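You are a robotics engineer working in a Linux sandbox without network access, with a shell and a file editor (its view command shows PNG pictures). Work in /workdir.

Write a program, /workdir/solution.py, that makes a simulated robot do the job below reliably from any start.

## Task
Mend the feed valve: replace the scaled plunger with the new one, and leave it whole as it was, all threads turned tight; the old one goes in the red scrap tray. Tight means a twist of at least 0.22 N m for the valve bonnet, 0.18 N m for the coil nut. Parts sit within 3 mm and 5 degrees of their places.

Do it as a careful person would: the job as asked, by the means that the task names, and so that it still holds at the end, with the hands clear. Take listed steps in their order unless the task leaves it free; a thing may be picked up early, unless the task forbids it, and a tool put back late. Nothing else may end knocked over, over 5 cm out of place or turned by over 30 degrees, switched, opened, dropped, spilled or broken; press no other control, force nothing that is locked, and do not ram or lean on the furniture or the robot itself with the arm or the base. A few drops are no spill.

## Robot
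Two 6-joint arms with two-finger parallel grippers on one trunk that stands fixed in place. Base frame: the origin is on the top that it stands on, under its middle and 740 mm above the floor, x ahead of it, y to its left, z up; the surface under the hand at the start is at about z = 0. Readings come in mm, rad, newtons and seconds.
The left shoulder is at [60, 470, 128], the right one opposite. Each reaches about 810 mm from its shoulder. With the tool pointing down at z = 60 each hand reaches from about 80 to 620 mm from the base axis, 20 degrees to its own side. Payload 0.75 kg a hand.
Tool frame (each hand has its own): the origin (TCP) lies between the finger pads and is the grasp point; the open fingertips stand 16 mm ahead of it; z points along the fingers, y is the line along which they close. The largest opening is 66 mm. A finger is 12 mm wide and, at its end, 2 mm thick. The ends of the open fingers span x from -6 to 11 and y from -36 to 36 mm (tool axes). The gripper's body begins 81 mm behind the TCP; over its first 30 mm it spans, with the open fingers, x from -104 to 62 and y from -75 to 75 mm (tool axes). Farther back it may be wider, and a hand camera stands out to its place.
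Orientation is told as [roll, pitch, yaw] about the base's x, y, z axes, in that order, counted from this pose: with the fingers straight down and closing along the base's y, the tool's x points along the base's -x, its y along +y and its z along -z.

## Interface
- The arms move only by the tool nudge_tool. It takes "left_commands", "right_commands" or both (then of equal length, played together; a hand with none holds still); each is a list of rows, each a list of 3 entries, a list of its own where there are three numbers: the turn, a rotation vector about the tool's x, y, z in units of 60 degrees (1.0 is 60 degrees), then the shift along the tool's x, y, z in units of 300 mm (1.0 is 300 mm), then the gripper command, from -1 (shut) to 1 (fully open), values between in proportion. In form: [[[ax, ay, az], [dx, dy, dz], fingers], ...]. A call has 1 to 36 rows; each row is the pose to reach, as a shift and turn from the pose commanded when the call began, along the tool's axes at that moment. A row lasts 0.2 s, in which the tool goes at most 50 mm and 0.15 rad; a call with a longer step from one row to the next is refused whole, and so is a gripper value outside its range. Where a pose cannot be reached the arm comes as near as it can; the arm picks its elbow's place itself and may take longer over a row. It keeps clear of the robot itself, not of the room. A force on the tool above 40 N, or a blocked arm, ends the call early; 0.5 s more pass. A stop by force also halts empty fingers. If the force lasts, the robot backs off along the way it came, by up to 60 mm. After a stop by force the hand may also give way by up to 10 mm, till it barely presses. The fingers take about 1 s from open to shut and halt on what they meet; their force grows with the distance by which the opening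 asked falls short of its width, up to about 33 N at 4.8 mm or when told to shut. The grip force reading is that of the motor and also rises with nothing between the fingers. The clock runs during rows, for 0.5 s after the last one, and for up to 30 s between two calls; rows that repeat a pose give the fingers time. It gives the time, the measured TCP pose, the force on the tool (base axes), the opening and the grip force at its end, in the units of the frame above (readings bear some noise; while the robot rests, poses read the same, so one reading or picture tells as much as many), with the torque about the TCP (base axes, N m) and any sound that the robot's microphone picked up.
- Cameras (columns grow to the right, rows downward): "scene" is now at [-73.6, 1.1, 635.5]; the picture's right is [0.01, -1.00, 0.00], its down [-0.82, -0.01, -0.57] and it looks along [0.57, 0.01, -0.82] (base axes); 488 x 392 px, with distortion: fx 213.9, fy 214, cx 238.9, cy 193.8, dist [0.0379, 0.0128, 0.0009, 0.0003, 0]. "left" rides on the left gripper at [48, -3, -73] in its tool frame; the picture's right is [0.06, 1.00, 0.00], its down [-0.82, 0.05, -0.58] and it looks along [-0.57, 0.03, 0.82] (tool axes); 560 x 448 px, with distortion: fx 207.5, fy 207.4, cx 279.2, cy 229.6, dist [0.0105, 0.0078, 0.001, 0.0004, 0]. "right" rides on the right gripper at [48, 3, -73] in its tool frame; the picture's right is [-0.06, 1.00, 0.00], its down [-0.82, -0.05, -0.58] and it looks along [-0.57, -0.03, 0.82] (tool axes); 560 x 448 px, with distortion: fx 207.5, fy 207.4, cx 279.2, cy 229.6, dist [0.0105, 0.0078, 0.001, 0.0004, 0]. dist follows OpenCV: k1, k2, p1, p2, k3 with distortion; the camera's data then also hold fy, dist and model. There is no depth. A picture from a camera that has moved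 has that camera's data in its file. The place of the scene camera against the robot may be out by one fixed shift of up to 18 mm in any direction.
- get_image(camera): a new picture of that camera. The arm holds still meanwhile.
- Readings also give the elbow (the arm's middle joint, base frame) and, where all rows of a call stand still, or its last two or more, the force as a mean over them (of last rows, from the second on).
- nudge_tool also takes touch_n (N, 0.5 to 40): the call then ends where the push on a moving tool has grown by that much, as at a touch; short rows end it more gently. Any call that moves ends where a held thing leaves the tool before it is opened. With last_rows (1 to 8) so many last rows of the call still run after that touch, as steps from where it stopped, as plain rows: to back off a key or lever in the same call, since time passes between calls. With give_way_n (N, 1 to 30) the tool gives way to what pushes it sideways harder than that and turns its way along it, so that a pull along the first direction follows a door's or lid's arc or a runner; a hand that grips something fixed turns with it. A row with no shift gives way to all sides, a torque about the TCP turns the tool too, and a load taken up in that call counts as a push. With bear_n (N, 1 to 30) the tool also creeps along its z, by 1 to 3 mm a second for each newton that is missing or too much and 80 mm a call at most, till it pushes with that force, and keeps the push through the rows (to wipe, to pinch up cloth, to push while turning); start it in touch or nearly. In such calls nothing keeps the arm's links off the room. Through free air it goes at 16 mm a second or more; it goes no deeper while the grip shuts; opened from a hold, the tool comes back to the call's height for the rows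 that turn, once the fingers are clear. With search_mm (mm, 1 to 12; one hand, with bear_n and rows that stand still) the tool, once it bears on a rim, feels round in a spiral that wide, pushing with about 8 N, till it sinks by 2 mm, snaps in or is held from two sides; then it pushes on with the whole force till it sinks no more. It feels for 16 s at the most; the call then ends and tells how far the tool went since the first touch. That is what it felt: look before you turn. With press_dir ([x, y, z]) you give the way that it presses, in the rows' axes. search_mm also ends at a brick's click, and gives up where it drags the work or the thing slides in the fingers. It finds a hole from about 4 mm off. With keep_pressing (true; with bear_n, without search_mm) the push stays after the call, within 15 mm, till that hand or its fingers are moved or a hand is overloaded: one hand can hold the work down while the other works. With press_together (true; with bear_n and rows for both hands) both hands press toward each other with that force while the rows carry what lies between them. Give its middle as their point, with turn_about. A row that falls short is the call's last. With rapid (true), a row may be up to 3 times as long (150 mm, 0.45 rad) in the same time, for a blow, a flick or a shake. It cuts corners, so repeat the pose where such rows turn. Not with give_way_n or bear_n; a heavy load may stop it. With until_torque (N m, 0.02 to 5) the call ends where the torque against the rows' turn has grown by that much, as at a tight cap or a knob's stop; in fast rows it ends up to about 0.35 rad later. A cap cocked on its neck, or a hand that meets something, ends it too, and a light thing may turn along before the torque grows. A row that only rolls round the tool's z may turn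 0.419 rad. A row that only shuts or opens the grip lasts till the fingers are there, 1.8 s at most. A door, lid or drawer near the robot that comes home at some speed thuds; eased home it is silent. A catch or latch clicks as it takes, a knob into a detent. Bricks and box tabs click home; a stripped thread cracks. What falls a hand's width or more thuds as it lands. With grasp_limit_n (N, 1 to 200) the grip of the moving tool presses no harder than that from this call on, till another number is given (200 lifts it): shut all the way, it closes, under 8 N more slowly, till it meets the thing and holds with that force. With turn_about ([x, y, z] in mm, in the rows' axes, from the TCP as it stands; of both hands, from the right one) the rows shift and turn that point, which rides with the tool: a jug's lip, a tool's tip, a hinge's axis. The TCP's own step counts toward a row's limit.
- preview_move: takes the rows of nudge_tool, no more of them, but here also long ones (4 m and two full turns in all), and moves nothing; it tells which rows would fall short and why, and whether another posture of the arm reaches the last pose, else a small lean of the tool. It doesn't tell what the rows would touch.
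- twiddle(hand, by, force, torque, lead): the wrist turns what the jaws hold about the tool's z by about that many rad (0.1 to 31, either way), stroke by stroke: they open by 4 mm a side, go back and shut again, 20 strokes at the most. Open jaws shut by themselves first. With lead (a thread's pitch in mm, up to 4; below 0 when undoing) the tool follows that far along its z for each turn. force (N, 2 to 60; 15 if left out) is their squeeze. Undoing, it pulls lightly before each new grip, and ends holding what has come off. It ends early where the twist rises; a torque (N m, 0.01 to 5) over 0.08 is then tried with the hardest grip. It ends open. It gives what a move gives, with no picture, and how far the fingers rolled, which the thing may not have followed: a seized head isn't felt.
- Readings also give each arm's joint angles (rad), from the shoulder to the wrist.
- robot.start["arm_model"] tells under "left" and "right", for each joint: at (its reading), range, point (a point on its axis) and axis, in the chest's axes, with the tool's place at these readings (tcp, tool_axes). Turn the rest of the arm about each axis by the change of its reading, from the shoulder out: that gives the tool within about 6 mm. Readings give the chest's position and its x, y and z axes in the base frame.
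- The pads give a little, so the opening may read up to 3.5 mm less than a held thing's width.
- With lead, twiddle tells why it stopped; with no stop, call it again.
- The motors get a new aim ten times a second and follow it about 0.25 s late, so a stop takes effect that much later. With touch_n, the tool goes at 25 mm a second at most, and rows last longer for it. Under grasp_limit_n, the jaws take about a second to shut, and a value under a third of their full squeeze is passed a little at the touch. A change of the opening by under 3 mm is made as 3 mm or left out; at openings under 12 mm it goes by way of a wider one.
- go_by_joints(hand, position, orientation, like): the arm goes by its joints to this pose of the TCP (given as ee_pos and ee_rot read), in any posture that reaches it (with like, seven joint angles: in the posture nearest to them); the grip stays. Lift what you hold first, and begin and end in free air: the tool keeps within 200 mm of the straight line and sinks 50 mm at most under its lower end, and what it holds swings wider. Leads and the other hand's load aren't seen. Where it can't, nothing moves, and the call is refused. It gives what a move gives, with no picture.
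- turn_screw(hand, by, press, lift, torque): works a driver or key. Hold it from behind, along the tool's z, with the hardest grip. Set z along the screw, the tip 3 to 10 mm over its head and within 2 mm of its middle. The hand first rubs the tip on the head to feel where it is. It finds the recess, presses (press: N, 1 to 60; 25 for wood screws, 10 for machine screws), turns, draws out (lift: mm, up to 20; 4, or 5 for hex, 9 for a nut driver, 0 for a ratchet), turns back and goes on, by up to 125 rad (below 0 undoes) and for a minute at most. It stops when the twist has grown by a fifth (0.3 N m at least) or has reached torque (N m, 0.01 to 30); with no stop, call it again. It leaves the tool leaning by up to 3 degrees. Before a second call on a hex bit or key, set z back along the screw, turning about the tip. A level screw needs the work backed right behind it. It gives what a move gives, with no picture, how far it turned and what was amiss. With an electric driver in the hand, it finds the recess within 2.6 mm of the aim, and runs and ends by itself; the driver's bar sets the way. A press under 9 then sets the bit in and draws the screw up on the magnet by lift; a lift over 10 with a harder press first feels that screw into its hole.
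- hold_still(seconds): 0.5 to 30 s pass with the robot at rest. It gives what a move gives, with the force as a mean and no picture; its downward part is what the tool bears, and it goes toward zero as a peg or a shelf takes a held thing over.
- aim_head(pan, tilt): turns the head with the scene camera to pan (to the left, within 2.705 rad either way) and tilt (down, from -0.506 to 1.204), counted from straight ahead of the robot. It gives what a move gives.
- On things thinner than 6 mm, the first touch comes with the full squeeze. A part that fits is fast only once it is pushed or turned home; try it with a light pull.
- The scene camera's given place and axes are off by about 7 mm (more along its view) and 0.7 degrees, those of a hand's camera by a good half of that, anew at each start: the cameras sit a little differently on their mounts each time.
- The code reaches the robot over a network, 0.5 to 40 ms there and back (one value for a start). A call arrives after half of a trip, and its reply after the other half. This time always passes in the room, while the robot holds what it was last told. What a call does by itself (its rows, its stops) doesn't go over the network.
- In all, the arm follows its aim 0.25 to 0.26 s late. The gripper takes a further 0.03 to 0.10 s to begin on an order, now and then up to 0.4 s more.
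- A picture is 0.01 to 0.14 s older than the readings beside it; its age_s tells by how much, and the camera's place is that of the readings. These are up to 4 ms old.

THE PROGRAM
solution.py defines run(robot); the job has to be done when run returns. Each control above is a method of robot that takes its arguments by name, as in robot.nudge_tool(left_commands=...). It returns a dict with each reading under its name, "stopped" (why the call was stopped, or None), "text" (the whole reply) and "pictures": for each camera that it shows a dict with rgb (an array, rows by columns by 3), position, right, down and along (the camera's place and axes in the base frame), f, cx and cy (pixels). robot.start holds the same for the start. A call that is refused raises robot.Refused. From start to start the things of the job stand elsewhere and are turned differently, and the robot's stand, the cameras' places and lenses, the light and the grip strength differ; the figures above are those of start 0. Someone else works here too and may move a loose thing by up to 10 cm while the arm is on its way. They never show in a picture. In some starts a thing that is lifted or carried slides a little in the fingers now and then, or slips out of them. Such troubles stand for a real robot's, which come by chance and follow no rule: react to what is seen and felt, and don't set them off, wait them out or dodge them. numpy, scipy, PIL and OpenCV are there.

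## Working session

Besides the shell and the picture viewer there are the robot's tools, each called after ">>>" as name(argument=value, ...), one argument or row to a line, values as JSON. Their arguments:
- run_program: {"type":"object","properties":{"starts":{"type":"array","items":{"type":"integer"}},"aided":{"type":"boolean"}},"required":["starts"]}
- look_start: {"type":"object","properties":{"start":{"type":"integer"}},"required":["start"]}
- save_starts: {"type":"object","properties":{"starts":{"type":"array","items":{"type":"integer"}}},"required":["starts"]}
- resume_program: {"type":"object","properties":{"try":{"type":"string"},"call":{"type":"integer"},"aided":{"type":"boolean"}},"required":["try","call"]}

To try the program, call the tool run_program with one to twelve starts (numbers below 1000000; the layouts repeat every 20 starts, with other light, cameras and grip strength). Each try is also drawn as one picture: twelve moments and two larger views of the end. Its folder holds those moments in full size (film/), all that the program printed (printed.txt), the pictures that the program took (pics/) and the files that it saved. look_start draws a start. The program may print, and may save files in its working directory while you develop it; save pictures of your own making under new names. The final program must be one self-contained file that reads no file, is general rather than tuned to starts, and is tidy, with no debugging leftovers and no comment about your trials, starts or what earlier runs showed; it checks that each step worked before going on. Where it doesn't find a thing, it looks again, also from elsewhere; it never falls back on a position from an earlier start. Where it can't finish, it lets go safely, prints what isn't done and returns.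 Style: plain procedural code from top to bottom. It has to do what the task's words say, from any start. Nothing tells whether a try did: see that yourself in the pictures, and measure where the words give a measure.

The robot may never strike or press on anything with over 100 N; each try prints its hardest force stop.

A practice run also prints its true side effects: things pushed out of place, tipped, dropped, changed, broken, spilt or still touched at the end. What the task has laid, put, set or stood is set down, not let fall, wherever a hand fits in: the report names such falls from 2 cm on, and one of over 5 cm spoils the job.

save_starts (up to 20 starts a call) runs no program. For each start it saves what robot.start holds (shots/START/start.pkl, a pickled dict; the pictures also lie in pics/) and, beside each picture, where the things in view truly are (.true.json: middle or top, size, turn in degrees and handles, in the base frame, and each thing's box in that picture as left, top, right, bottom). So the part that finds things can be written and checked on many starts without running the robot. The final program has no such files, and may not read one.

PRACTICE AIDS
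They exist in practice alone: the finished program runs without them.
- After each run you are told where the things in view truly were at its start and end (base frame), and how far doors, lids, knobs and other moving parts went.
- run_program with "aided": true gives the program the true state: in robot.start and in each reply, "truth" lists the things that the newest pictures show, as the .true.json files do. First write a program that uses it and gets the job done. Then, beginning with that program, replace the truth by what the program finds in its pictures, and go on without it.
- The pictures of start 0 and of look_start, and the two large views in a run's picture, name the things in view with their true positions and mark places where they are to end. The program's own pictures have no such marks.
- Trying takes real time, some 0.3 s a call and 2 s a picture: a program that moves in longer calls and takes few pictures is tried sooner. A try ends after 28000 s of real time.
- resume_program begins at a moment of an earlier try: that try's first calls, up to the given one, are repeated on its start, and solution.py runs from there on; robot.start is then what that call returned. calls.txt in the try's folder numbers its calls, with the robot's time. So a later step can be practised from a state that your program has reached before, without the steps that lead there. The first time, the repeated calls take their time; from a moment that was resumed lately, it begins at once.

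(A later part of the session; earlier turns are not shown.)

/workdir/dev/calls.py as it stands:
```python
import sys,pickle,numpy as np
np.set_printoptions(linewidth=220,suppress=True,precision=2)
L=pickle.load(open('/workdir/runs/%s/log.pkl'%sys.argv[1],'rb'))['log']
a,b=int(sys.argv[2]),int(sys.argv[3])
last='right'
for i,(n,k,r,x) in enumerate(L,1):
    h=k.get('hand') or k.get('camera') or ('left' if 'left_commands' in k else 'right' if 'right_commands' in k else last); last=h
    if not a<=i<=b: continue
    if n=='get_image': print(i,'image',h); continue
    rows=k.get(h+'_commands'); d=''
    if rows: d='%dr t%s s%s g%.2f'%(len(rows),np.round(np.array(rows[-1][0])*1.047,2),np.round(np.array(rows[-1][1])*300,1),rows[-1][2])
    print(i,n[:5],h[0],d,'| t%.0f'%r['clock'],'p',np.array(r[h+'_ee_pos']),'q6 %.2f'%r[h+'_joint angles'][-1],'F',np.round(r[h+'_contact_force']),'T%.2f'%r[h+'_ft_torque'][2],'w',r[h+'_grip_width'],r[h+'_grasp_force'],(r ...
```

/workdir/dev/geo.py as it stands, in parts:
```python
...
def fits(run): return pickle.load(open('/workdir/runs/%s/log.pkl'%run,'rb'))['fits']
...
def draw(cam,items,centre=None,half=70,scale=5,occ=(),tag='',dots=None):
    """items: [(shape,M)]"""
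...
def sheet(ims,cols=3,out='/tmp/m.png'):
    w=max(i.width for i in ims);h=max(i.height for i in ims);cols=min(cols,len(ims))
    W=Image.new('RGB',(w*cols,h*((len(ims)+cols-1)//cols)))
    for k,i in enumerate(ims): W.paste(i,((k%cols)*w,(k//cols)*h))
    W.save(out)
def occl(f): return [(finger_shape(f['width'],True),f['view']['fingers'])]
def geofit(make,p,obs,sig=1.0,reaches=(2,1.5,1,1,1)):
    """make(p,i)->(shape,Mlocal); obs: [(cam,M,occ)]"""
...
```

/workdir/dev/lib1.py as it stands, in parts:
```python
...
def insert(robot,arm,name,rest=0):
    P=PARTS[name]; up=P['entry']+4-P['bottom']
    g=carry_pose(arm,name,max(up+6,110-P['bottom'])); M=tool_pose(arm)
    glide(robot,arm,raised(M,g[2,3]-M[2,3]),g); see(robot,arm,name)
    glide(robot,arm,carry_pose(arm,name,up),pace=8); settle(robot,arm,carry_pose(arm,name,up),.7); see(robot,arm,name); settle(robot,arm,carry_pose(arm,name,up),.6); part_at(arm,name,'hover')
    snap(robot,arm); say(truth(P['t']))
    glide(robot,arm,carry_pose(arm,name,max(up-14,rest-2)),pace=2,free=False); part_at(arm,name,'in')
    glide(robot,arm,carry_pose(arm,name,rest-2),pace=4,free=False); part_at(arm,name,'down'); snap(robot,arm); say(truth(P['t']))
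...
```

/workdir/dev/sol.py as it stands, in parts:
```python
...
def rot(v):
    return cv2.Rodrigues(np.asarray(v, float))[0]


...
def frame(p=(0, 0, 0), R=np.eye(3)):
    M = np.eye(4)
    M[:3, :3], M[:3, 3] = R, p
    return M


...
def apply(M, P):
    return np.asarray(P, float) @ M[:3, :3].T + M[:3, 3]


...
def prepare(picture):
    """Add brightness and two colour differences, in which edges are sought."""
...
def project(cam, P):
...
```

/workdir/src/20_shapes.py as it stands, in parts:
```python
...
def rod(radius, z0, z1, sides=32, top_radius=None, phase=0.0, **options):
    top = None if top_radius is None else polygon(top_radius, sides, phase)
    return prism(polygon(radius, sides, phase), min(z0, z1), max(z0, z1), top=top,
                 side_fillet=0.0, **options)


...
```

```bash
cd /workdir && ls -lt dev | head -12; cat dev/exp3.py; tail -30 runs/032_start5/solution.py; cat dev/geo.py; python3 dev/calls.py 034_start18 29 40 | cut -c1-200;  cat runs/034_start18/printed.txt | head -20
```

```text
total 133504
-rwxr-xr-x 1 agent agent       305 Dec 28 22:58 twr.sh
-rw-r--r-- 1 agent agent     65114 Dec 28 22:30 sol.py
-rw-r--r-- 1 agent agent      1643 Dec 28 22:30 full.py
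-rw-r--r-- 1 agent agent       727 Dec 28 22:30 slides.py
-rw-r--r-- 1 agent agent       914 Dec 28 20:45 tw.py
-rw-r--r-- 1 agent agent      1185 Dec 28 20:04 t_pl.py
-rw-r--r-- 1 agent agent      1055 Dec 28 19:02 t_inhand.py
-rw-r--r-- 1 agent agent      2244 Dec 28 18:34 hook.py
-rw-r--r-- 1 agent agent       572 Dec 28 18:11 replay.py
-rw-r--r-- 1 agent agent       745 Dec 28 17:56 joints.py
-rw-r--r-- 1 agent agent       883 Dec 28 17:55 calls.py
def main(robot):
    load_state(robot,'/workdir/runs/018_start0/state26.pkl'); arm=ARMS['right']; L=ARMS['left']
    set_grip(robot,arm,55); take_command(robot,arm); t=THINGS['bonnet']; t.update(hand=None,pose=THINGS['body']['pose'].copy(),freedom=ON_VALVE)
    roll_to(robot,arm,1.0); go(robot,arm,(0,0,170),pace=15); look(robot,arm)
    for n in ('coil','washer'):
        pick(robot,arm,n,pointing()); insert(robot,arm,n); let_go(robot,arm,n)
    pick(robot,arm,'nut',pointing()); insert(robot,arm,'nut',8); save_state()
    do_up(robot,arm,'nut',157,10,1.0)
    take_command(robot,arm); tq(arm,'relaxed')
    for k in range(22):
        roll_slow(robot,arm,arm['aim'][5]+0.03,0.1); snap(robot,arm); tq(arm,(truth('coil nut')[1],truth('valve coil')[1]))
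run=dev(main)
import numpy as np
def run(robot):
    s=robot.start
    print(s['right_ee_pos'], s['right_contact_force'])
    row=[[0,0,0],[0,0,0],-1]
    r=robot.nudge_tool(right_commands=[row]*2,bear_n=3,search_mm=3)
    print(r['text'][:900])
    r=robot.get_image(camera='right')
import sys,pickle; sys.path.insert(0,'/workdir/dev')
from sol import *
import sol
from PIL import Image,ImageDraw
np.set_printoptions(linewidth=200,suppress=True,precision=2)
def fits(run): return pickle.load(open('/workdir/runs/%s/log.pkl'%run,'rb'))['fits']
def get(run,n):
    f=[f for f in fits(run) if f['n']==n][-1]; f['cam']=prepare(f['cam']); return f
def draw(cam,items,centre=None,half=70,scale=5,occ=(),tag='',dots=None):
    """items: [(shape,M)]"""
    if centre is None: centre=project(cam,items[0][1][:3,3])
    x0,y0=int(centre[0]-half),int(centre[1]-half)
    im=Image.fromarray(cam['rgb']).crop((x0,y0,x0+2*half,y0+2*half)).resize((int(2*half*scale),)*2,Image.BICUBIC); d=ImageDraw.Draw(im)
    for k,(sh,M) in enumerate(items):
        O=outline(cam,sh,M,[o for j,o in enumerate(items) if j!=k]+list(occ))
        for u,v in project(cam,apply(M,O[:,:3])):
            x,y=(u-x0+.5)*scale,(v-y0+.5)*scale; d.ellipse((x-1,y-1,x+1,y+1),fill=[(0,255,255),(255,0,255),(0,255,0),(255,255,0)][k%4])
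    im=im.rotate(180); ImageDraw.Draw(im).text((3,3),tag,fill=(255,255,0)); return im
def sheet(ims,cols=3,out='/tmp/m.png'):
    w=max(i.width for i in ims);h=max(i.height for i in ims);cols=min(cols,len(ims))
    W=Image.new('RGB',(w*cols,h*((len(ims)+cols-1)//cols)))
    for k,i in enumerate(ims): W.paste(i,((k%cols)*w,(k//cols)*h))
    W.save(out)
def occl(f): return [(finger_shape(f['width'],True),f['view']['fingers'])]
def geofit(make,p,obs,sig=1.0,reaches=(2,1.5,1,1,1)):
    """make(p,i)->(shape,Mlocal); obs: [(cam,M,occ)]"""
    keys=list(p); x0=np.array([p[k] for k in keys],float); x=x0.copy()
    for reach in reaches:
        H=np.eye(len(x))/sig**2; g=H@(x-x0); q=[]
        for i,(cam,M,occ) in enumerate(obs):
            sh,L=make(dict(zip(keys,x)),i,None); O=outline(cam,sh,M@L,occ)
            if len(O)<5: continue
            t,n,w=match_edges(cam,M@L,O,reach); cnt=[s['cnt'] for s in sh]
            def pts(x):
                sh,L=make(dict(zip(keys,x)),i,cnt); P=np.array([sh[int(o[9])]['E'][int(o[10]),:3]+o[6:9]*sh[int(o[9])]['E'][int(o[10]),12] for o in O])
                return ((project(cam,apply(M@L,P))-t)*n).sum(1)
            m=pts(x); J=np.array([(pts(x+0.05*e)-m)/0.05 for e in np.eye(len(x))]).T
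            ww=w/(1+(m/(0.45*reach))**2)**2; H+=(J.T*ww)@J; g+=(J.T*ww)@m; q.append((w*(abs(m)<.8)).mean())
        x-=np.linalg.solve(H,g)
    print({k:'%.2f±%.2f'%(v,s) for k,v,s in zip(keys,x,np.sqrt(np.diag(inv(H))))},np.round(q,2)); return dict(zip(keys,x))
29 nudge l 2r t[-0.01  0.02 -0.01] s[-0.5  2.2  6.7] g0.34 | t49 p [360.8  83.3 147.4] q6 0.84 F [ 3. -5.  2.] T-0.03 w 43.9 0.1 
30 nudge l 3r t[ 0.01 -0.01 -0.  ] s[-1.  -1.6 -2.5] g0.28 | t50 p [360.6  83.5 147.4] q6 0.84 F [-2.  3. -2.] T0.04 w 43.9 0.0 
31 nudge l 2r t[-0.  0. -0.] s[ 6.6 -0.3 -3.6] g0.28 | t51 p [357.6  83.3 147.8] q6 0.85 F [ 7. -9.  2.] T-0.07 w 43.9 0.0 
32 nudge l 9r t[-0.   -0.   -2.83] s[ 0.2 -0.  -0. ] g0.28 | t54 p [355.8  84.2 148.1] q6 -2.59 F [ 3. -3.  0.] T0.06 w 43.9 0.0 
33 nudge l 2r t[ 0.   -0.   -0.02] s[4.3 0.3 8.6] g0.28 | t54 p [357.3  82.2 148.3] q6 -2.59 F [-4.  5. -2.] T-0.06 w 43.9 0.0 
34 nudge l 3r t[-0.    0.01  0.  ] s[-0.6 -0.5 -5.2] g-1.00 | t56 p [357.4  82.9 148.1] q6 -2.59 F [-2.  2.  0.] T0.05 w 26.2 32.0 
35 nudge l 6r t[-0.   -0.   -0.59] s[ 0.  0. -0.] g-1.00 | t58 p [357.4  82.7 148.2] q6 -2.00 F [ 0.  1. -0.] T-0.10 w 26.2 32.4 
36 nudge l 12r t[0.   0.   1.68] s[ 0.1 -0.1 -0. ] g-1.00 | t61 p [357.8  83.1 149.2] q6 2.59 F [-3.  5. -0.] T-0.05 w 26.2 32.0 
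37 nudge l 3r t[0.   0.   0.01] s[-0.7 -0.8 -1.5] g0.28 | t62 p [357.7  82.9 149.3] q6 2.59 F [-2.  2. -1.] T0.11 w 42.1 0.0 
38 nudge l 13r t[-0.  -0.  -1.1] s[ 0.1  0.1 -0. ] g0.28 | t65 p [358.1  83.7 149.6] q6 -2.59 F [ 0.  0. -1.] T0.05 w 42.1 0.0 
39 nudge l 2r t[ 0.   -0.01 -0.01] s[-3.1  2.8  2.4] g0.28 | t66 p [356.7  83.1 148.1] q6 -2.59 F [-0.  1. -0.] T-0.07 w 42.1 0.1 
40 nudge l 2r t[-0.01  0.03  0.01] s[  4.2  -1.2 -10.4] g0.28 | t67 p [357.7  82.1 149.2] q6 -2.59 F [ 2. -2. -4.] T0.06 w 42.1 0.0 
  [83] STOPPED stopped in row 5 (left hand): the held thing left the tool; the commanded pose is now the measured one
the nut is not where it should be; looking for it
  [201] STOPPED stopped in row 4 (left hand): the force on the tool passed its limit at 41 N (the readings are from after the stop); the commanded pose is now the measured one
  [203] STOPPED stopped in row 4 (left hand): the force on the tool passed its limit at 40 N (the readings are from after the stop); the commanded pose is now the measured one
  [219] STOPPED stopped in row 8 (left hand): the force on the tool passed its limit at 46 N (the readings are from after the stop); the commanded pose is now the measured one
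  [222] STOPPED stopped in row 4 (left hand): the force on the tool passed its limit at 48 N (the readings are from after the stop); the commanded pose is now the measured one
  [224] STOPPED stopped in row 3 (left hand): the force on the tool passed its limit at 44 N (the readings are from after the stop); the commanded pose is now the measured one
  [226] STOPPED stopped in row 4 (left hand): the force on the tool passed its limit at 43 N (the readings are from after the stop); the commanded pose is now the measured one
  [228] STOPPED stopped in row 4 (left hand): the force on the tool passed its limit at 43 N (the readings are from after the stop); the commanded pose is now the measured one
  [230] STOPPED stopped in row 4 (left hand): the force on the tool passed its limit at 40 N (the readings are from after the stop); the commanded pose is now the measured one
  [232] STOPPED stopped in row 4 (left hand): the force on the tool passed its limit at 40 N (the readings are from after the stop); the commanded pose is now the measured one
  [234] STOPPED stopped in row 4 (left hand): the force on the tool passed its limit at 40 N (the readings are from after the stop); the commanded pose is now the measured one
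  [236] STOPPED stopped in row 4 (left hand): the force on the tool passed its limit at 40 N (the readings are from after the stop); the commanded pose is now the measured one
  [239] STOPPED stopped in row 3 (left hand): the force on the tool passed its limit at 42 N (the readings are from after the stop); the commanded pose is now the measured one
  [241] STOPPED stopped in row 4 (left hand): the force on the tool passed its limit at 48 N (the readings are from after the stop); the commanded pose is now the measured one
  [243] STOPPED stopped in row 4 (left hand): the force on the tool passed its limit at 42 N (the readings are from after the stop); the commanded pose is now the measured one
  [245] STOPPED stopped in row 4 (left hand): the force on the tool passed its limit at 40 N (the readings are from after the stop); the commanded pose is now the measured one
  [247] STOPPED stopped in row 4 (left hand): the force on the tool passed its limit at 40 N (the readings are from after the stop); the commanded pose is now the measured one
  [249] STOPPED stopped in row 4 (left hand): the force on the tool passed its limit at 41 N (the readings are from after the stop); the commanded pose is now the measured one
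  [251] STOPPED stopped in row 4 (left hand): the force on the tool passed its limit at 40 N (the readings are from after the stop); the commanded pose is now the measured one
```

```bash
cd /workdir && python3 dev/show.py 034_start18 78 87 92 109 127 129 --raw -c 4 -s 3 --half 60
```

```text
(no output)
```

View /tmp/m.png

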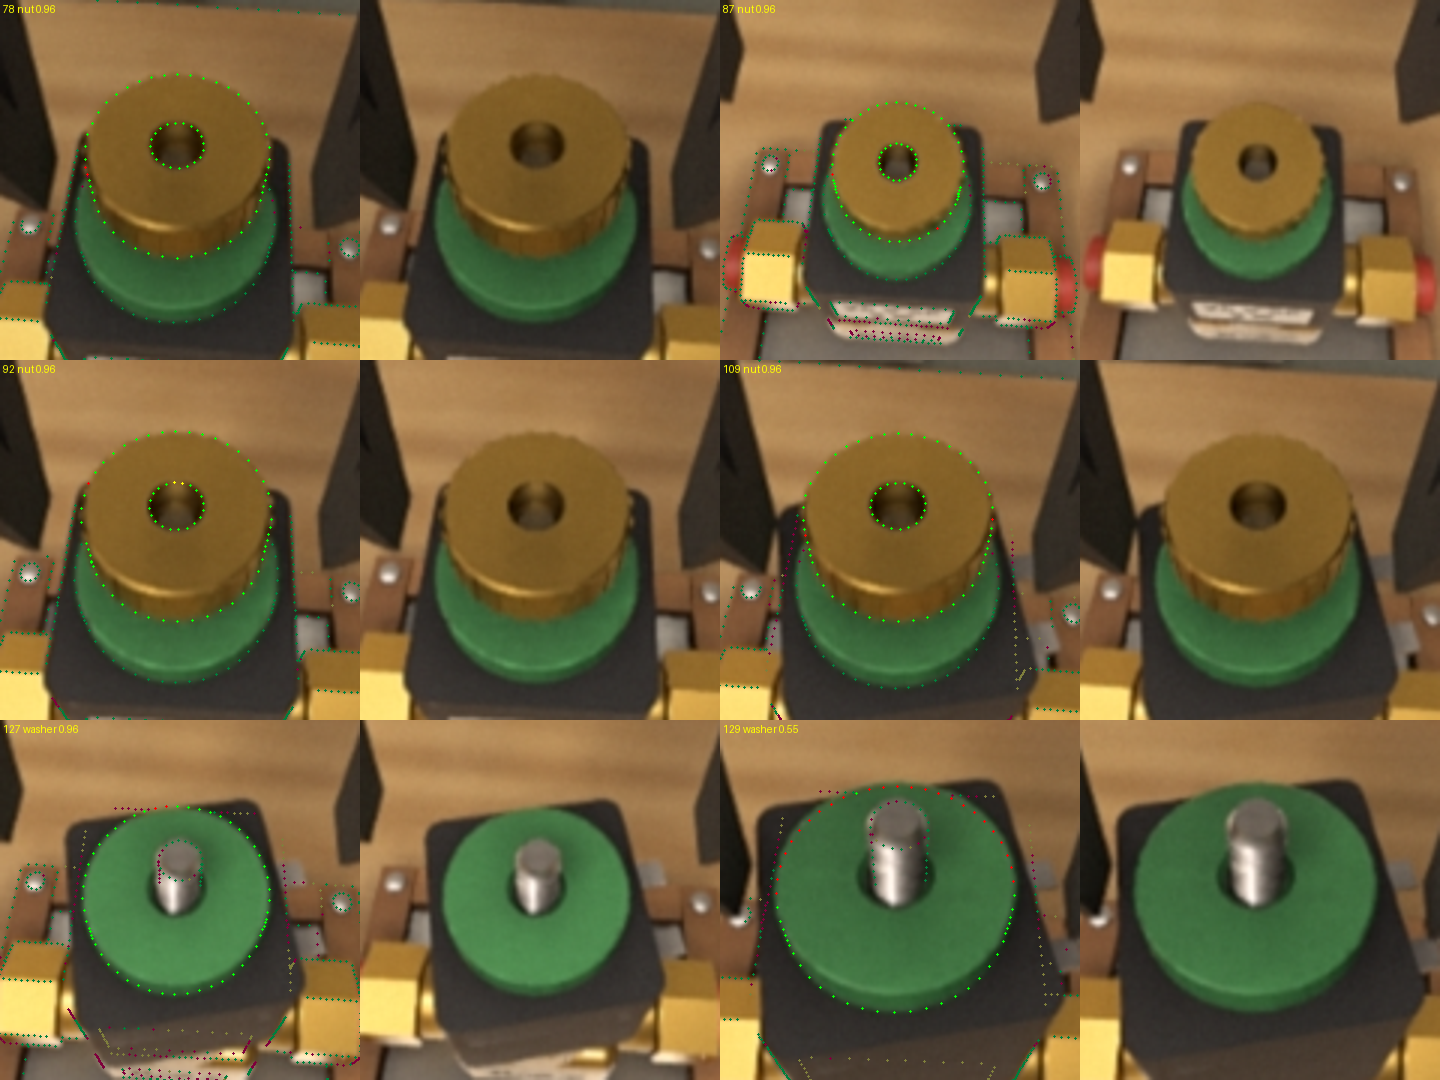

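```bash
cd /workdir && cat dev/slides.py; python3 dev/slides.py 028 030 033 034 | cut -c1-220
```

```text
import sys,re,glob,numpy as np
for d in sorted(sum([glob.glob('/workdir/runs/%s*'%a) for a in sys.argv[1:]],[])):
    try: T=open(d+'/trace.txt').read().split('\n')
    except: continue
    prev=None; out=[]
    for l,nxt in zip(T,T[1:]):
        if 'take_hold' in nxt: prev=None
        m=re.match(r'\[(\d+)\] inspect (\S)\+(.*?) \3 = (\w+).*inhand \[(.*?)\]',l)
        if m:
            v=np.array(m[5].split(),float)
            if m[4]=='False': out.append('%s %s FAIL'%(m[1],m[3]))
            elif prev is not None and abs(v-prev).max()>1.8: out.append('%s %s %s'%(m[1],m[3],np.round(v-prev,1)))
            prev=v
        if 'find_again' in l or 'feel_in' in l: out.append(l)
    print(d.split('/')[-1],'; '.join(out))
028_start11 
028_start12 
028_start13 
028_start14 
028_start5 
028_start6 
030_start11 
030_start12 
030_start13 
030_start14 
030_start15 
030_start16 
030_start17 
030_start19 [98] > find_again r+nut nut; 339 coil [0.1 0.  4.4]
030_start6 
033_start6 
034_start16 
034_start17 
034_start18 [84] > find_again l+nut nut; 206 coil FAIL
034_start19 
034_start20 339 coil [0.1 0.  5. ]; 347 coil [ 0.  -0.   3.7]
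034_start21 340 coil [ 0.1 -0.1  3.7]; 360 coil [0.  0.  5.5]
034_start22 
034_start23 
034_start5 
034_start9 200 old plunger [-0.2  0.1  3.1]
```

```bash
cd /workdir && for r in 027_start9 029_start5 030_start19; do n=$(grep -m1 -o '^\s*\[[0-9]*\] STOPPED.*held thing' runs/$r/printed.txt | grep -o '[0-9]*' | head -1); echo == $r $n; python3 dev/calls.py $r $((n-7)) $n | cut -c1-210; done; grep -l "held thing" runs/*/printed.txt
```

```text
== 027_start9 92
85 nudge r 2r t[0. 0. 0.] s[0 0 0] g-1.00 | t145 p [352.4 -15.2 156.5] q6 1.02 F [5. 8. 0.] T0.00 w 26.7 32.9 
86 image right
87 nudge r 7r t[ 0.02  0.01 -0.02] s[-0.3  0.2  1.7] g-1.00 | t147 p [352.2 -15.8 168.1] q6 1.02 F [-5. -8. -3.] T-0.07 w 26.7 33.2 
88 nudge r 5r t[ 0.  0. -0.] s[ -0.2   0.2 -13.5] g-1.00 | t148 p [351.8 -16.1 180.3] q6 1.02 F [ -9. -13.  -5.] T-0.04 w 26.7 32.7 
89 image right
90 nudge r 10r t[-0.   -0.    0.01] s[ 121.4 -180.4   -4.1] g-1.00 | t151 p [ 230.9 -194.8  176.5] q6 1.03 F [4. 4. 0.] T0.07 w 26.0 32.9 
91 image right
92 nudge r 8r t[ 0.01  0.01 -0.  ] s[  1.2  -6.5 135.9] g-1.00 | t153 p [ 231.6 -194.4   61.1] q6 1.03 F [1. 1. 2.] T-0.04 w 0.0 24.0 stopped in row 6 (right hand): the held thing left the tool;
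== 029_start5 92
85 nudge r 4r t[ 0.02  0.01 -0.01] s[ 2.5 -2.5  6.1] g0.28 | t150 p [356.8 -16.5 156.6] q6 1.02 F [ 9. 15.  3.] T-0.10 w 42.4 0.0 
86 nudge r 2r t[ 0.02  0.01 -0.  ] s[ 0.4 -0.8  7.6] g0.28 | t151 p [355.7 -17.7 154.9] q6 1.01 F [4. 5. 1.] T-0.09 w 42.4 0.0 
87 nudge r 2r t[0. 0. 0.] s[0 0 0] g-1.00 | t153 p [356.  -17.5 154.9] q6 1.01 F [6. 8. 3.] T-0.08 w 26.8 32.9 
88 image right
89 nudge r 7r t[-0.01  0.   -0.01] s[-1.1  2.7 -9.1] g-1.00 | t155 p [356.3 -16.1 167.2] q6 1.00 F [ -9. -13.  -6.] T-0.05 w 26.8 33.0 
90 nudge r 5r t[ 0. -0. -0.] s[ -1.2  -1.  -16.2] g-1.00 | t156 p [356.8 -15.8 182.5] q6 0.99 F [-3. -4. -1.] T-0.02 w 26.8 33.6 
91 image right
92 nudge r 9r t[-0.01  0.   -0.02] s[  91.9 -137.     4.9] g-1.00 | t159 p [ 285.  -130.   175.4] q6 0.99 F [-2. -4. -1.] T0.01 w 0.0 26.2 stopped in row 6 (right hand): the held thing left the tool;
== 030_start19 97
90 nudge r 2r t[0. 0. 0.] s[0 0 0] g-1.00 | t155 p [353.2 -22.6 159. ] q6 1.02 F [1. 0. 3.] T-0.07 w 26.8 32.7 
91 image right
92 nudge r 7r t[-0.    0.   -0.01] s[  1.1   0.6 -13.3] g-1.00 | t157 p [353.2 -22.8 170. ] q6 1.02 F [ -9. -12.  -6.] T-0.09 w 26.8 32.3 
93 nudge r 5r t[ 0. -0. -0.] s[  0.8   0.1 -14.3] g-1.00 | t159 p [353.8 -22.1 183.9] q6 1.02 F [-2. -2. -1.] T-0.11 w 26.8 33.0 
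94 image right
95 nudge r 8r t[-0.02 -0.02  0.02] s[ -49.8 -133.8   -8.6] g-1.00 | t161 p [ 397.3 -153.2  180.6] q6 0.78 F [7. 9. 2.] T-0.11 w 26.8 33.3 
96 image right
97 nudge r 8r t[0.02 0.01 0.02] s[ -5.7  -9.3 141. ] g-1.00 | t164 p [ 399.4 -154.6   49.8] q6 0.77 F [1. 0. 0.] T-0.01 w 0.0 25.0 stopped in row 8 (right hand): the held thing left the tool;
runs/022_start4/printed.txt
runs/024_start4/printed.txt
runs/027_start9/printed.txt
runs/029_start5/printed.txt
runs/030_start11/printed.txt
runs/030_start13/printed.txt
runs/030_start14/printed.txt
runs/030_start15/printed.txt
runs/030_start17/printed.txt
runs/030_start19/printed.txt
runs/034_start16/printed.txt
runs/034_start18/printed.txt
```

```bash
cd /workdir && python3 dev/slides.py 02 | cut -c1-220; grep -H "held thing" runs/02[24]_start4/printed.txt runs/030_start1[13457]/printed.txt runs/034_start16/printed.txt | cut -c1-150; python3 - <<'E'
import pickle
s=pickle.load(open('/workdir/runs/034_start18/log.pkl','rb'))['start']
print(s['arm_model']['right']['range'])
E
```

```text
021_start0 
022_start0 174 bonnet FAIL
022_start4 
025_start18 
025_start4 183 bonnet FAIL
025_start7 
025_start8 
026_start1 143 coil [ 0.2 -0.   4.6]
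026_start18 124 coil FAIL
026_start2 
026_start4 
026_start7 
026_start8 
027_start10 
027_start11 201 old plunger [ 1.5  0.  -3.3]; 220 new plunger [ 4.1  0.9 -4.7]
027_start18 128 coil [0. 0. 6.]; 213 new plunger [-2.6 -0.8  3.8]; 241 bonnet [-0.3  0.   2.6]
027_start3 
027_start4 
027_start5 228 new plunger [ 0.7  0.  -3.3]
027_start6 
027_start9 [93] > find_again r+nut nut; 331 coil [0.  0.  2.3]
028_start11 
028_start12 
028_start13 
028_start14 
028_start5 
028_start6 
029_start5 [93] > find_again r+nut nut; [108] > find_again r+nut nut
runs/022_start4/printed.txt:  [40] STOPPED stopped in row 10 (left hand): the held thing left the tool; the commanded pose is now the measured one
runs/024_start4/printed.txt:3 [369.7  47.9 150.3] q6 -1.07 [-2.  4. -1.] -0.03 0.0 stopped in row 2 (left hand): the held thing left the tool; the com
runs/030_start11/printed.txt:  [416] STOPPED stopped in row 25 (right hand): the held thing left the tool; the commanded pose is now the measured one
runs/030_start11/printed.txt:  [439] STOPPED stopped in row 23 (right hand): the held thing left the tool; the commanded pose is now the measured one
runs/030_start13/printed.txt:  [489] STOPPED stopped in row 33 (right hand): the held thing left the tool; the commanded pose is now the measured one
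runs/030_start14/printed.txt:  [299] STOPPED stopped in row 1 (right hand): the held thing left the tool; the commanded pose is now the measured one
runs/030_start14/printed.txt:  [437] STOPPED stopped in row 2 (right hand): the held thing left the tool; the commanded pose is now the measured one
runs/030_start15/printed.txt:  [302] STOPPED stopped in row 2 (right hand): the held thing left the tool; the commanded pose is now the measured one
runs/030_start15/printed.txt:  [453] STOPPED stopped in row 19 (right hand): the held thing left the tool; the commanded pose is now the measured one
runs/030_start15/printed.txt:  [477] STOPPED stopped in row 36 (right hand): the held thing left the tool; the commanded pose is now the measured one
runs/030_start15/printed.txt:  [501] STOPPED stopped in row 36 (right hand): the held thing left the tool; the commanded pose is now the measured one
runs/030_start15/printed.txt:  [523] STOPPED stopped in row 27 (right hand): the held thing left the tool; the commanded pose is now the measured one
runs/030_start15/printed.txt:  [543] STOPPED stopped in row 27 (right hand): the held thing left the tool; the commanded pose is now the measured one
runs/030_start17/printed.txt:  [273] STOPPED stopped in row 24 (right hand): the held thing left the tool; the commanded pose is now the measured one
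runs/034_start16/printed.txt:  [447] STOPPED stopped in row 31 (right hand): the held thing left the tool; the commanded pose is now the measured one
[[-3.05433, 3.05433], [-1.81514, 1.22173], [0.0, 0.0], [0.03491, 3.10669], [-3.05433, 3.05433], [-1.8326, 2.19911], [-3.05433, 3.05433]]
```

```bash
cd /workdir && sed -n '/find_again/,+22p' runs/029_start5/trace.txt | head -40; grep -n "nut" runs/029_start5/trace.txt | tail -25
```

```text
[93] > find_again r+nut nut
[94] > withdraw r
[95] > search r nut
[97] take_bearings r = True boa 0.89 bod 0.89 coi 1.00
[97] spot r nut = True boa 0.89 bod 0.89 coi 1.00 nut 0.67 at [-163.5 -147.4   12. ] tilt [0. 0.]
[97] > pick_up r nut
[100] spot r nut = True boa 0.98 nut 0.70 at [-165.2 -148.2   12. ] tilt [0. 0.]
[102] inspect r nut = True boa 1.00 nut 0.59 at [-165.3 -148.2   12. ] tilt [0. 0.]
[104] settle r = None [ 0.2  0.7 -0.3]
[106] inspect r+nut nut = True boa 1.00 nut 0.68 at [-164.4 -148.6    9.1] tilt [-0.  -0.1] inhand [-0.7 -0.   3.7]
[106] take_hold r nut = True 26.3
[106] > park r+nut
[108] > find_again r+nut nut
[109] > withdraw r
[110] > search r nut
[112] take_bearings r = True boa 0.91 bod 1.00
[112] spot r nut = True boa 0.92 bod 1.00 nut 0.55 at [-164.5 -149.7   12. ] tilt [0. 0.]
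[112] > pick_up r nut
[115] spot r nut = True boa 0.94 nut 0.59 at [-166.1 -149.    12. ] tilt [-0.  0.]
[117] inspect r nut = False boa 0.96 nut 0.49 at [-166.1 -149.    12. ] tilt [-0.  0.]
[119] spot r nut = False boa 0.86 nut 0.50 at [-166.1 -149.    12. ] tilt [-0.  0.]
[119] > search r nut
[121] take_bearings r = True boa 0.93 bod 1.00
258:[572] settle r+nut = None [-0.9 -0.3  1. ]
259:[573] inspect r+nut nut = True boa 0.77 bod 0.87 coi 1.00 was 0.97 nut 0.68 at [  1.1  -0.  148.6] tilt [0.1 0.3] inhand [-1.8 -0.2  3.9]
260:[576] settle r+nut = None [ 0.4  0.  -0.7]
261:[578] lower_in r+nut = True at [  0.3  -0.4 138.8] tilt [-0.3 -0.4] inhand [-1.8 -0.2  3.9]
262:[579] inspect r+nut nut = True boa 0.82 bod 0.88 coi 1.00 was 1.00 nut 0.74 at [ -0.1  -0.  138.7] tilt [-0.3 -0.5] inhand [-1.9 -0.2  3.8]
263:[579] > screw_on r+nut
266:[592] inspect r nut = True boa 0.78 bod 0.86 coi 0.97 was 0.92 nut 0.53 at [ -0.    0.2 134.7] tilt [-0.  0.]
267:[592] check_on_valve r nut = 4.96549899407168 
269:[594] inspect r nut = False boa 0.86 bod 0.86 coi 0.99 was 1.00 nut 0.44 at [ -0.    0.2 134.7] tilt [-0.  0.]
274:[610] inspect r nut = False boa 0.82 bod 0.86 coi 0.96 was 0.16 nut 0.49 at [  0.1  -0.2 136. ] tilt [0. 0.]
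276:[613] inspect r nut = True boa 0.83 bod 0.88 bon 0.58 coi 1.00 was 0.15 nut 0.89 at [  0.9  -0.1 125.6] tilt [-0. -0.]
277:[613] check_on_valve r nut = 0.0 
279:[616] inspect r nut = True boa 0.85 bod 0.85 bon 0.90 coi 0.99 was 0.13 nut 0.52 at [  0.8  -0.1 129.6] tilt [-0. -0.]
289:[671] screw_down r nut = 0.07 
291:[715] tighten r nut = 0.04999999999999999 
292:[718] inspect r nut = True boa 0.81 bod 0.86 bon 0.91 coi 0.96 was 0.22 nut 0.70 at [  0.1   0.2 127.6] tilt [0. 0.]
293:[718] check_on_valve r nut = 0.0 
296:[732] screw_down r nut = 0.05 
298:[775] tighten r nut = 0.06999999999999999 
299:[778] inspect r nut = True boa 0.76 bod 0.88 bon 0.96 coi 0.97 was 0.44 nut 0.85 at [  0.4   0.  126.9] tilt [0. 0.]
300:[778] check_on_valve r nut = 0.0 
303:[793] screw_down r nut = 0.06 
305:[837] tighten r nut = 0.05 
306:[840] inspect r nut = True boa 0.78 bod 0.83 bon 0.86 coi 0.96 was 0.44 nut 0.81 at [  0.4   0.2 127.2] tilt [0. 0.]
307:[840] check_on_valve r nut = 0.0 
```

```bash
cd /workdir && python3 dev/show.py 029_start5 97 100 102 106 579 592 --raw -c 4 -s 3 --half 60 --name nut
```

```text
(no output)
```

View /tmp/m.png

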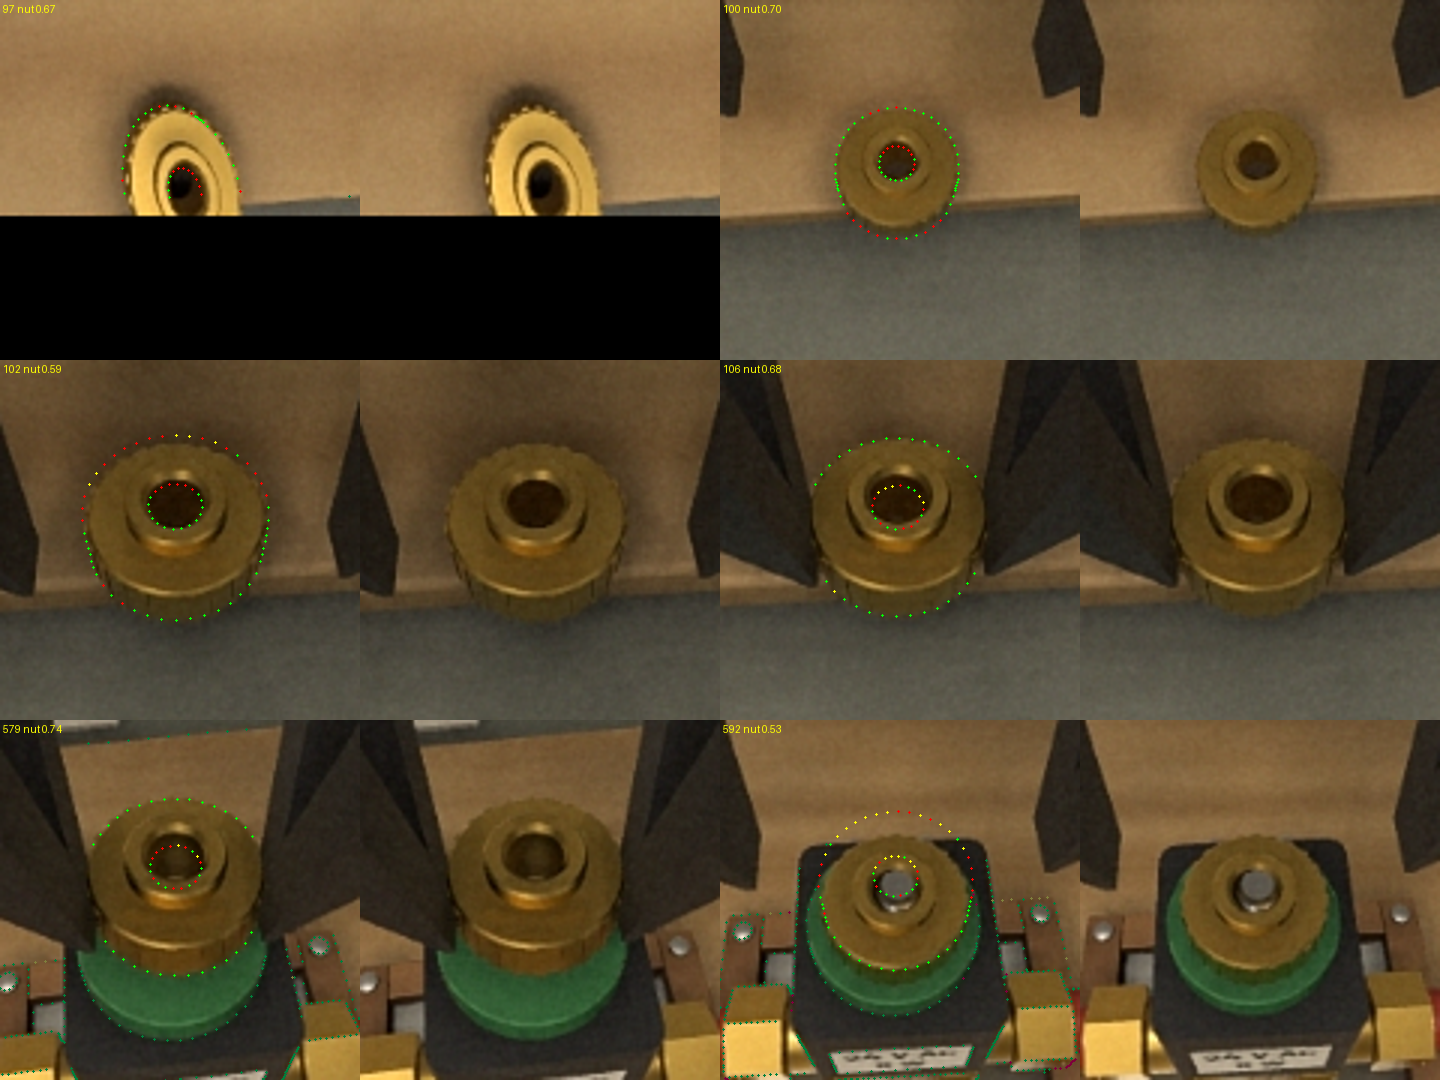

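View /workdir/runs/034_start23/film.png

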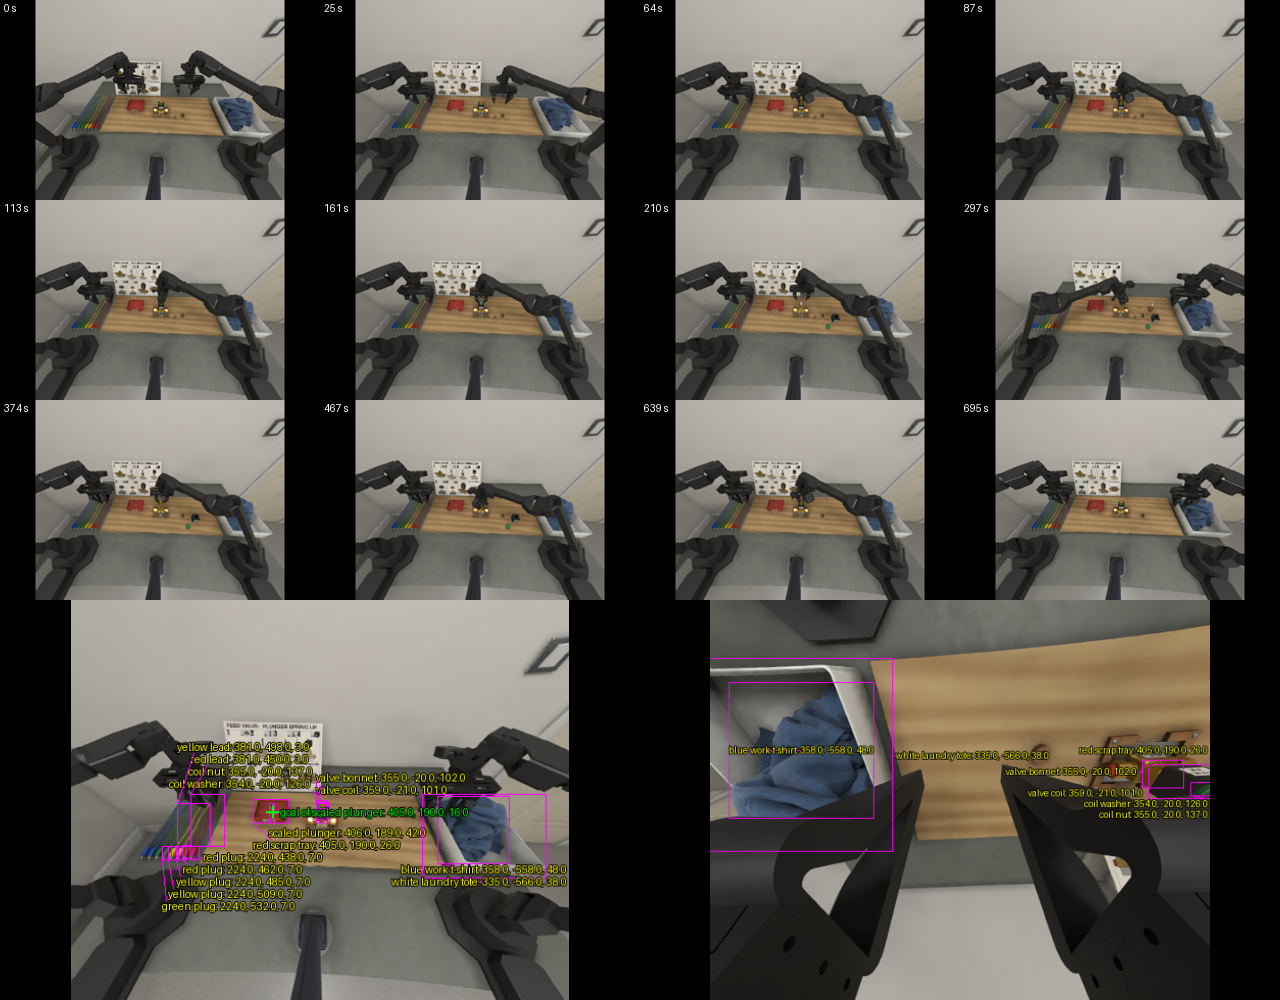

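```bash
cd /workdir && cp -r src /tmp/src_034 && cat > /tmp/boss.py <<'E'
import sys; sys.path.insert(0,'/workdir/dev')
from geo import *
F=fits('029_start5')
obs=[];ns=[100,102,106,579,592,573]
for n in ns:
    f=[f for f in F if f['n']==n][-1]; cam=prepare(f['cam']); obs.append((cam,f['view']['nut'],occl(f)))
z0={100:-3.7,102:-3.7,106:0,579:0,592:-6,573:0}
def make(p,i,cnt):
    c=cnt or [None]*3
    sh=[rod(14.15,133.4,143.5,40,fillet=0.5,counts=c[0]),rod(p['rb'],p['zb'],133.4,24,edges='bvt',creases='bt',counts=c[1]),rod(p['rh'],p['zb']-0.1,p['zb']+0.1,20,edges='b',creases='b',counts=c[2])]
    L=frame((p['x%d'%i],p['y%d'%i],138.45+p['z%d'%i]),rot((0,np.pi,0)))@frame((0,0,-138.45))
    return sh,L
p=dict(rb=7.9,zb=129.7,rh=4.8)
for i,n in enumerate(ns): p.update({'x%d'%i:0,'y%d'%i:0,'z%d'%i:z0[n]})
p=geofit(make,p,obs,sig=2,reaches=(3,2,1.5,1,1,1))
ims=[]
for i,(cam,M,occ) in enumerate(obs):
    sh,L=make(p,i,None); ims.append(draw(cam,[(sh,M@L)],project(cam,apply(M,(0,0,138))),45,5,occ))
sheet(ims,3)
E
python3 /tmp/boss.py
```

```text
{'rb': '7.71±0.07', 'zb': '130.57±0.16', 'rh': '4.50±0.07', 'x0': '0.46±0.45', 'y0': '-0.11±0.14', 'z0': '-2.44±1.05', 'x1': '0.95±0.32', 'y1': '-0.12±0.09', 'z1': '-3.49±0.51', 'x2': '0.00±0.40', 'y2': '-0.02±0.13', 'z2': '-0.34±0.63', 'x3': '0.08±0.35', 'y3': '-0.02±0.12', 'z3': '-0.09±0.58', 'x4': '-0.28±0.42', 'y4': '0.31±0.13', 'z4': '-6.14±0.97', 'x5': '0.15±0.38', 'y5': '-0.07±0.12', 'z5': '-0.11±0.61'} [0.72 0.83 0.81 0.83 0.58 0.81]
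```

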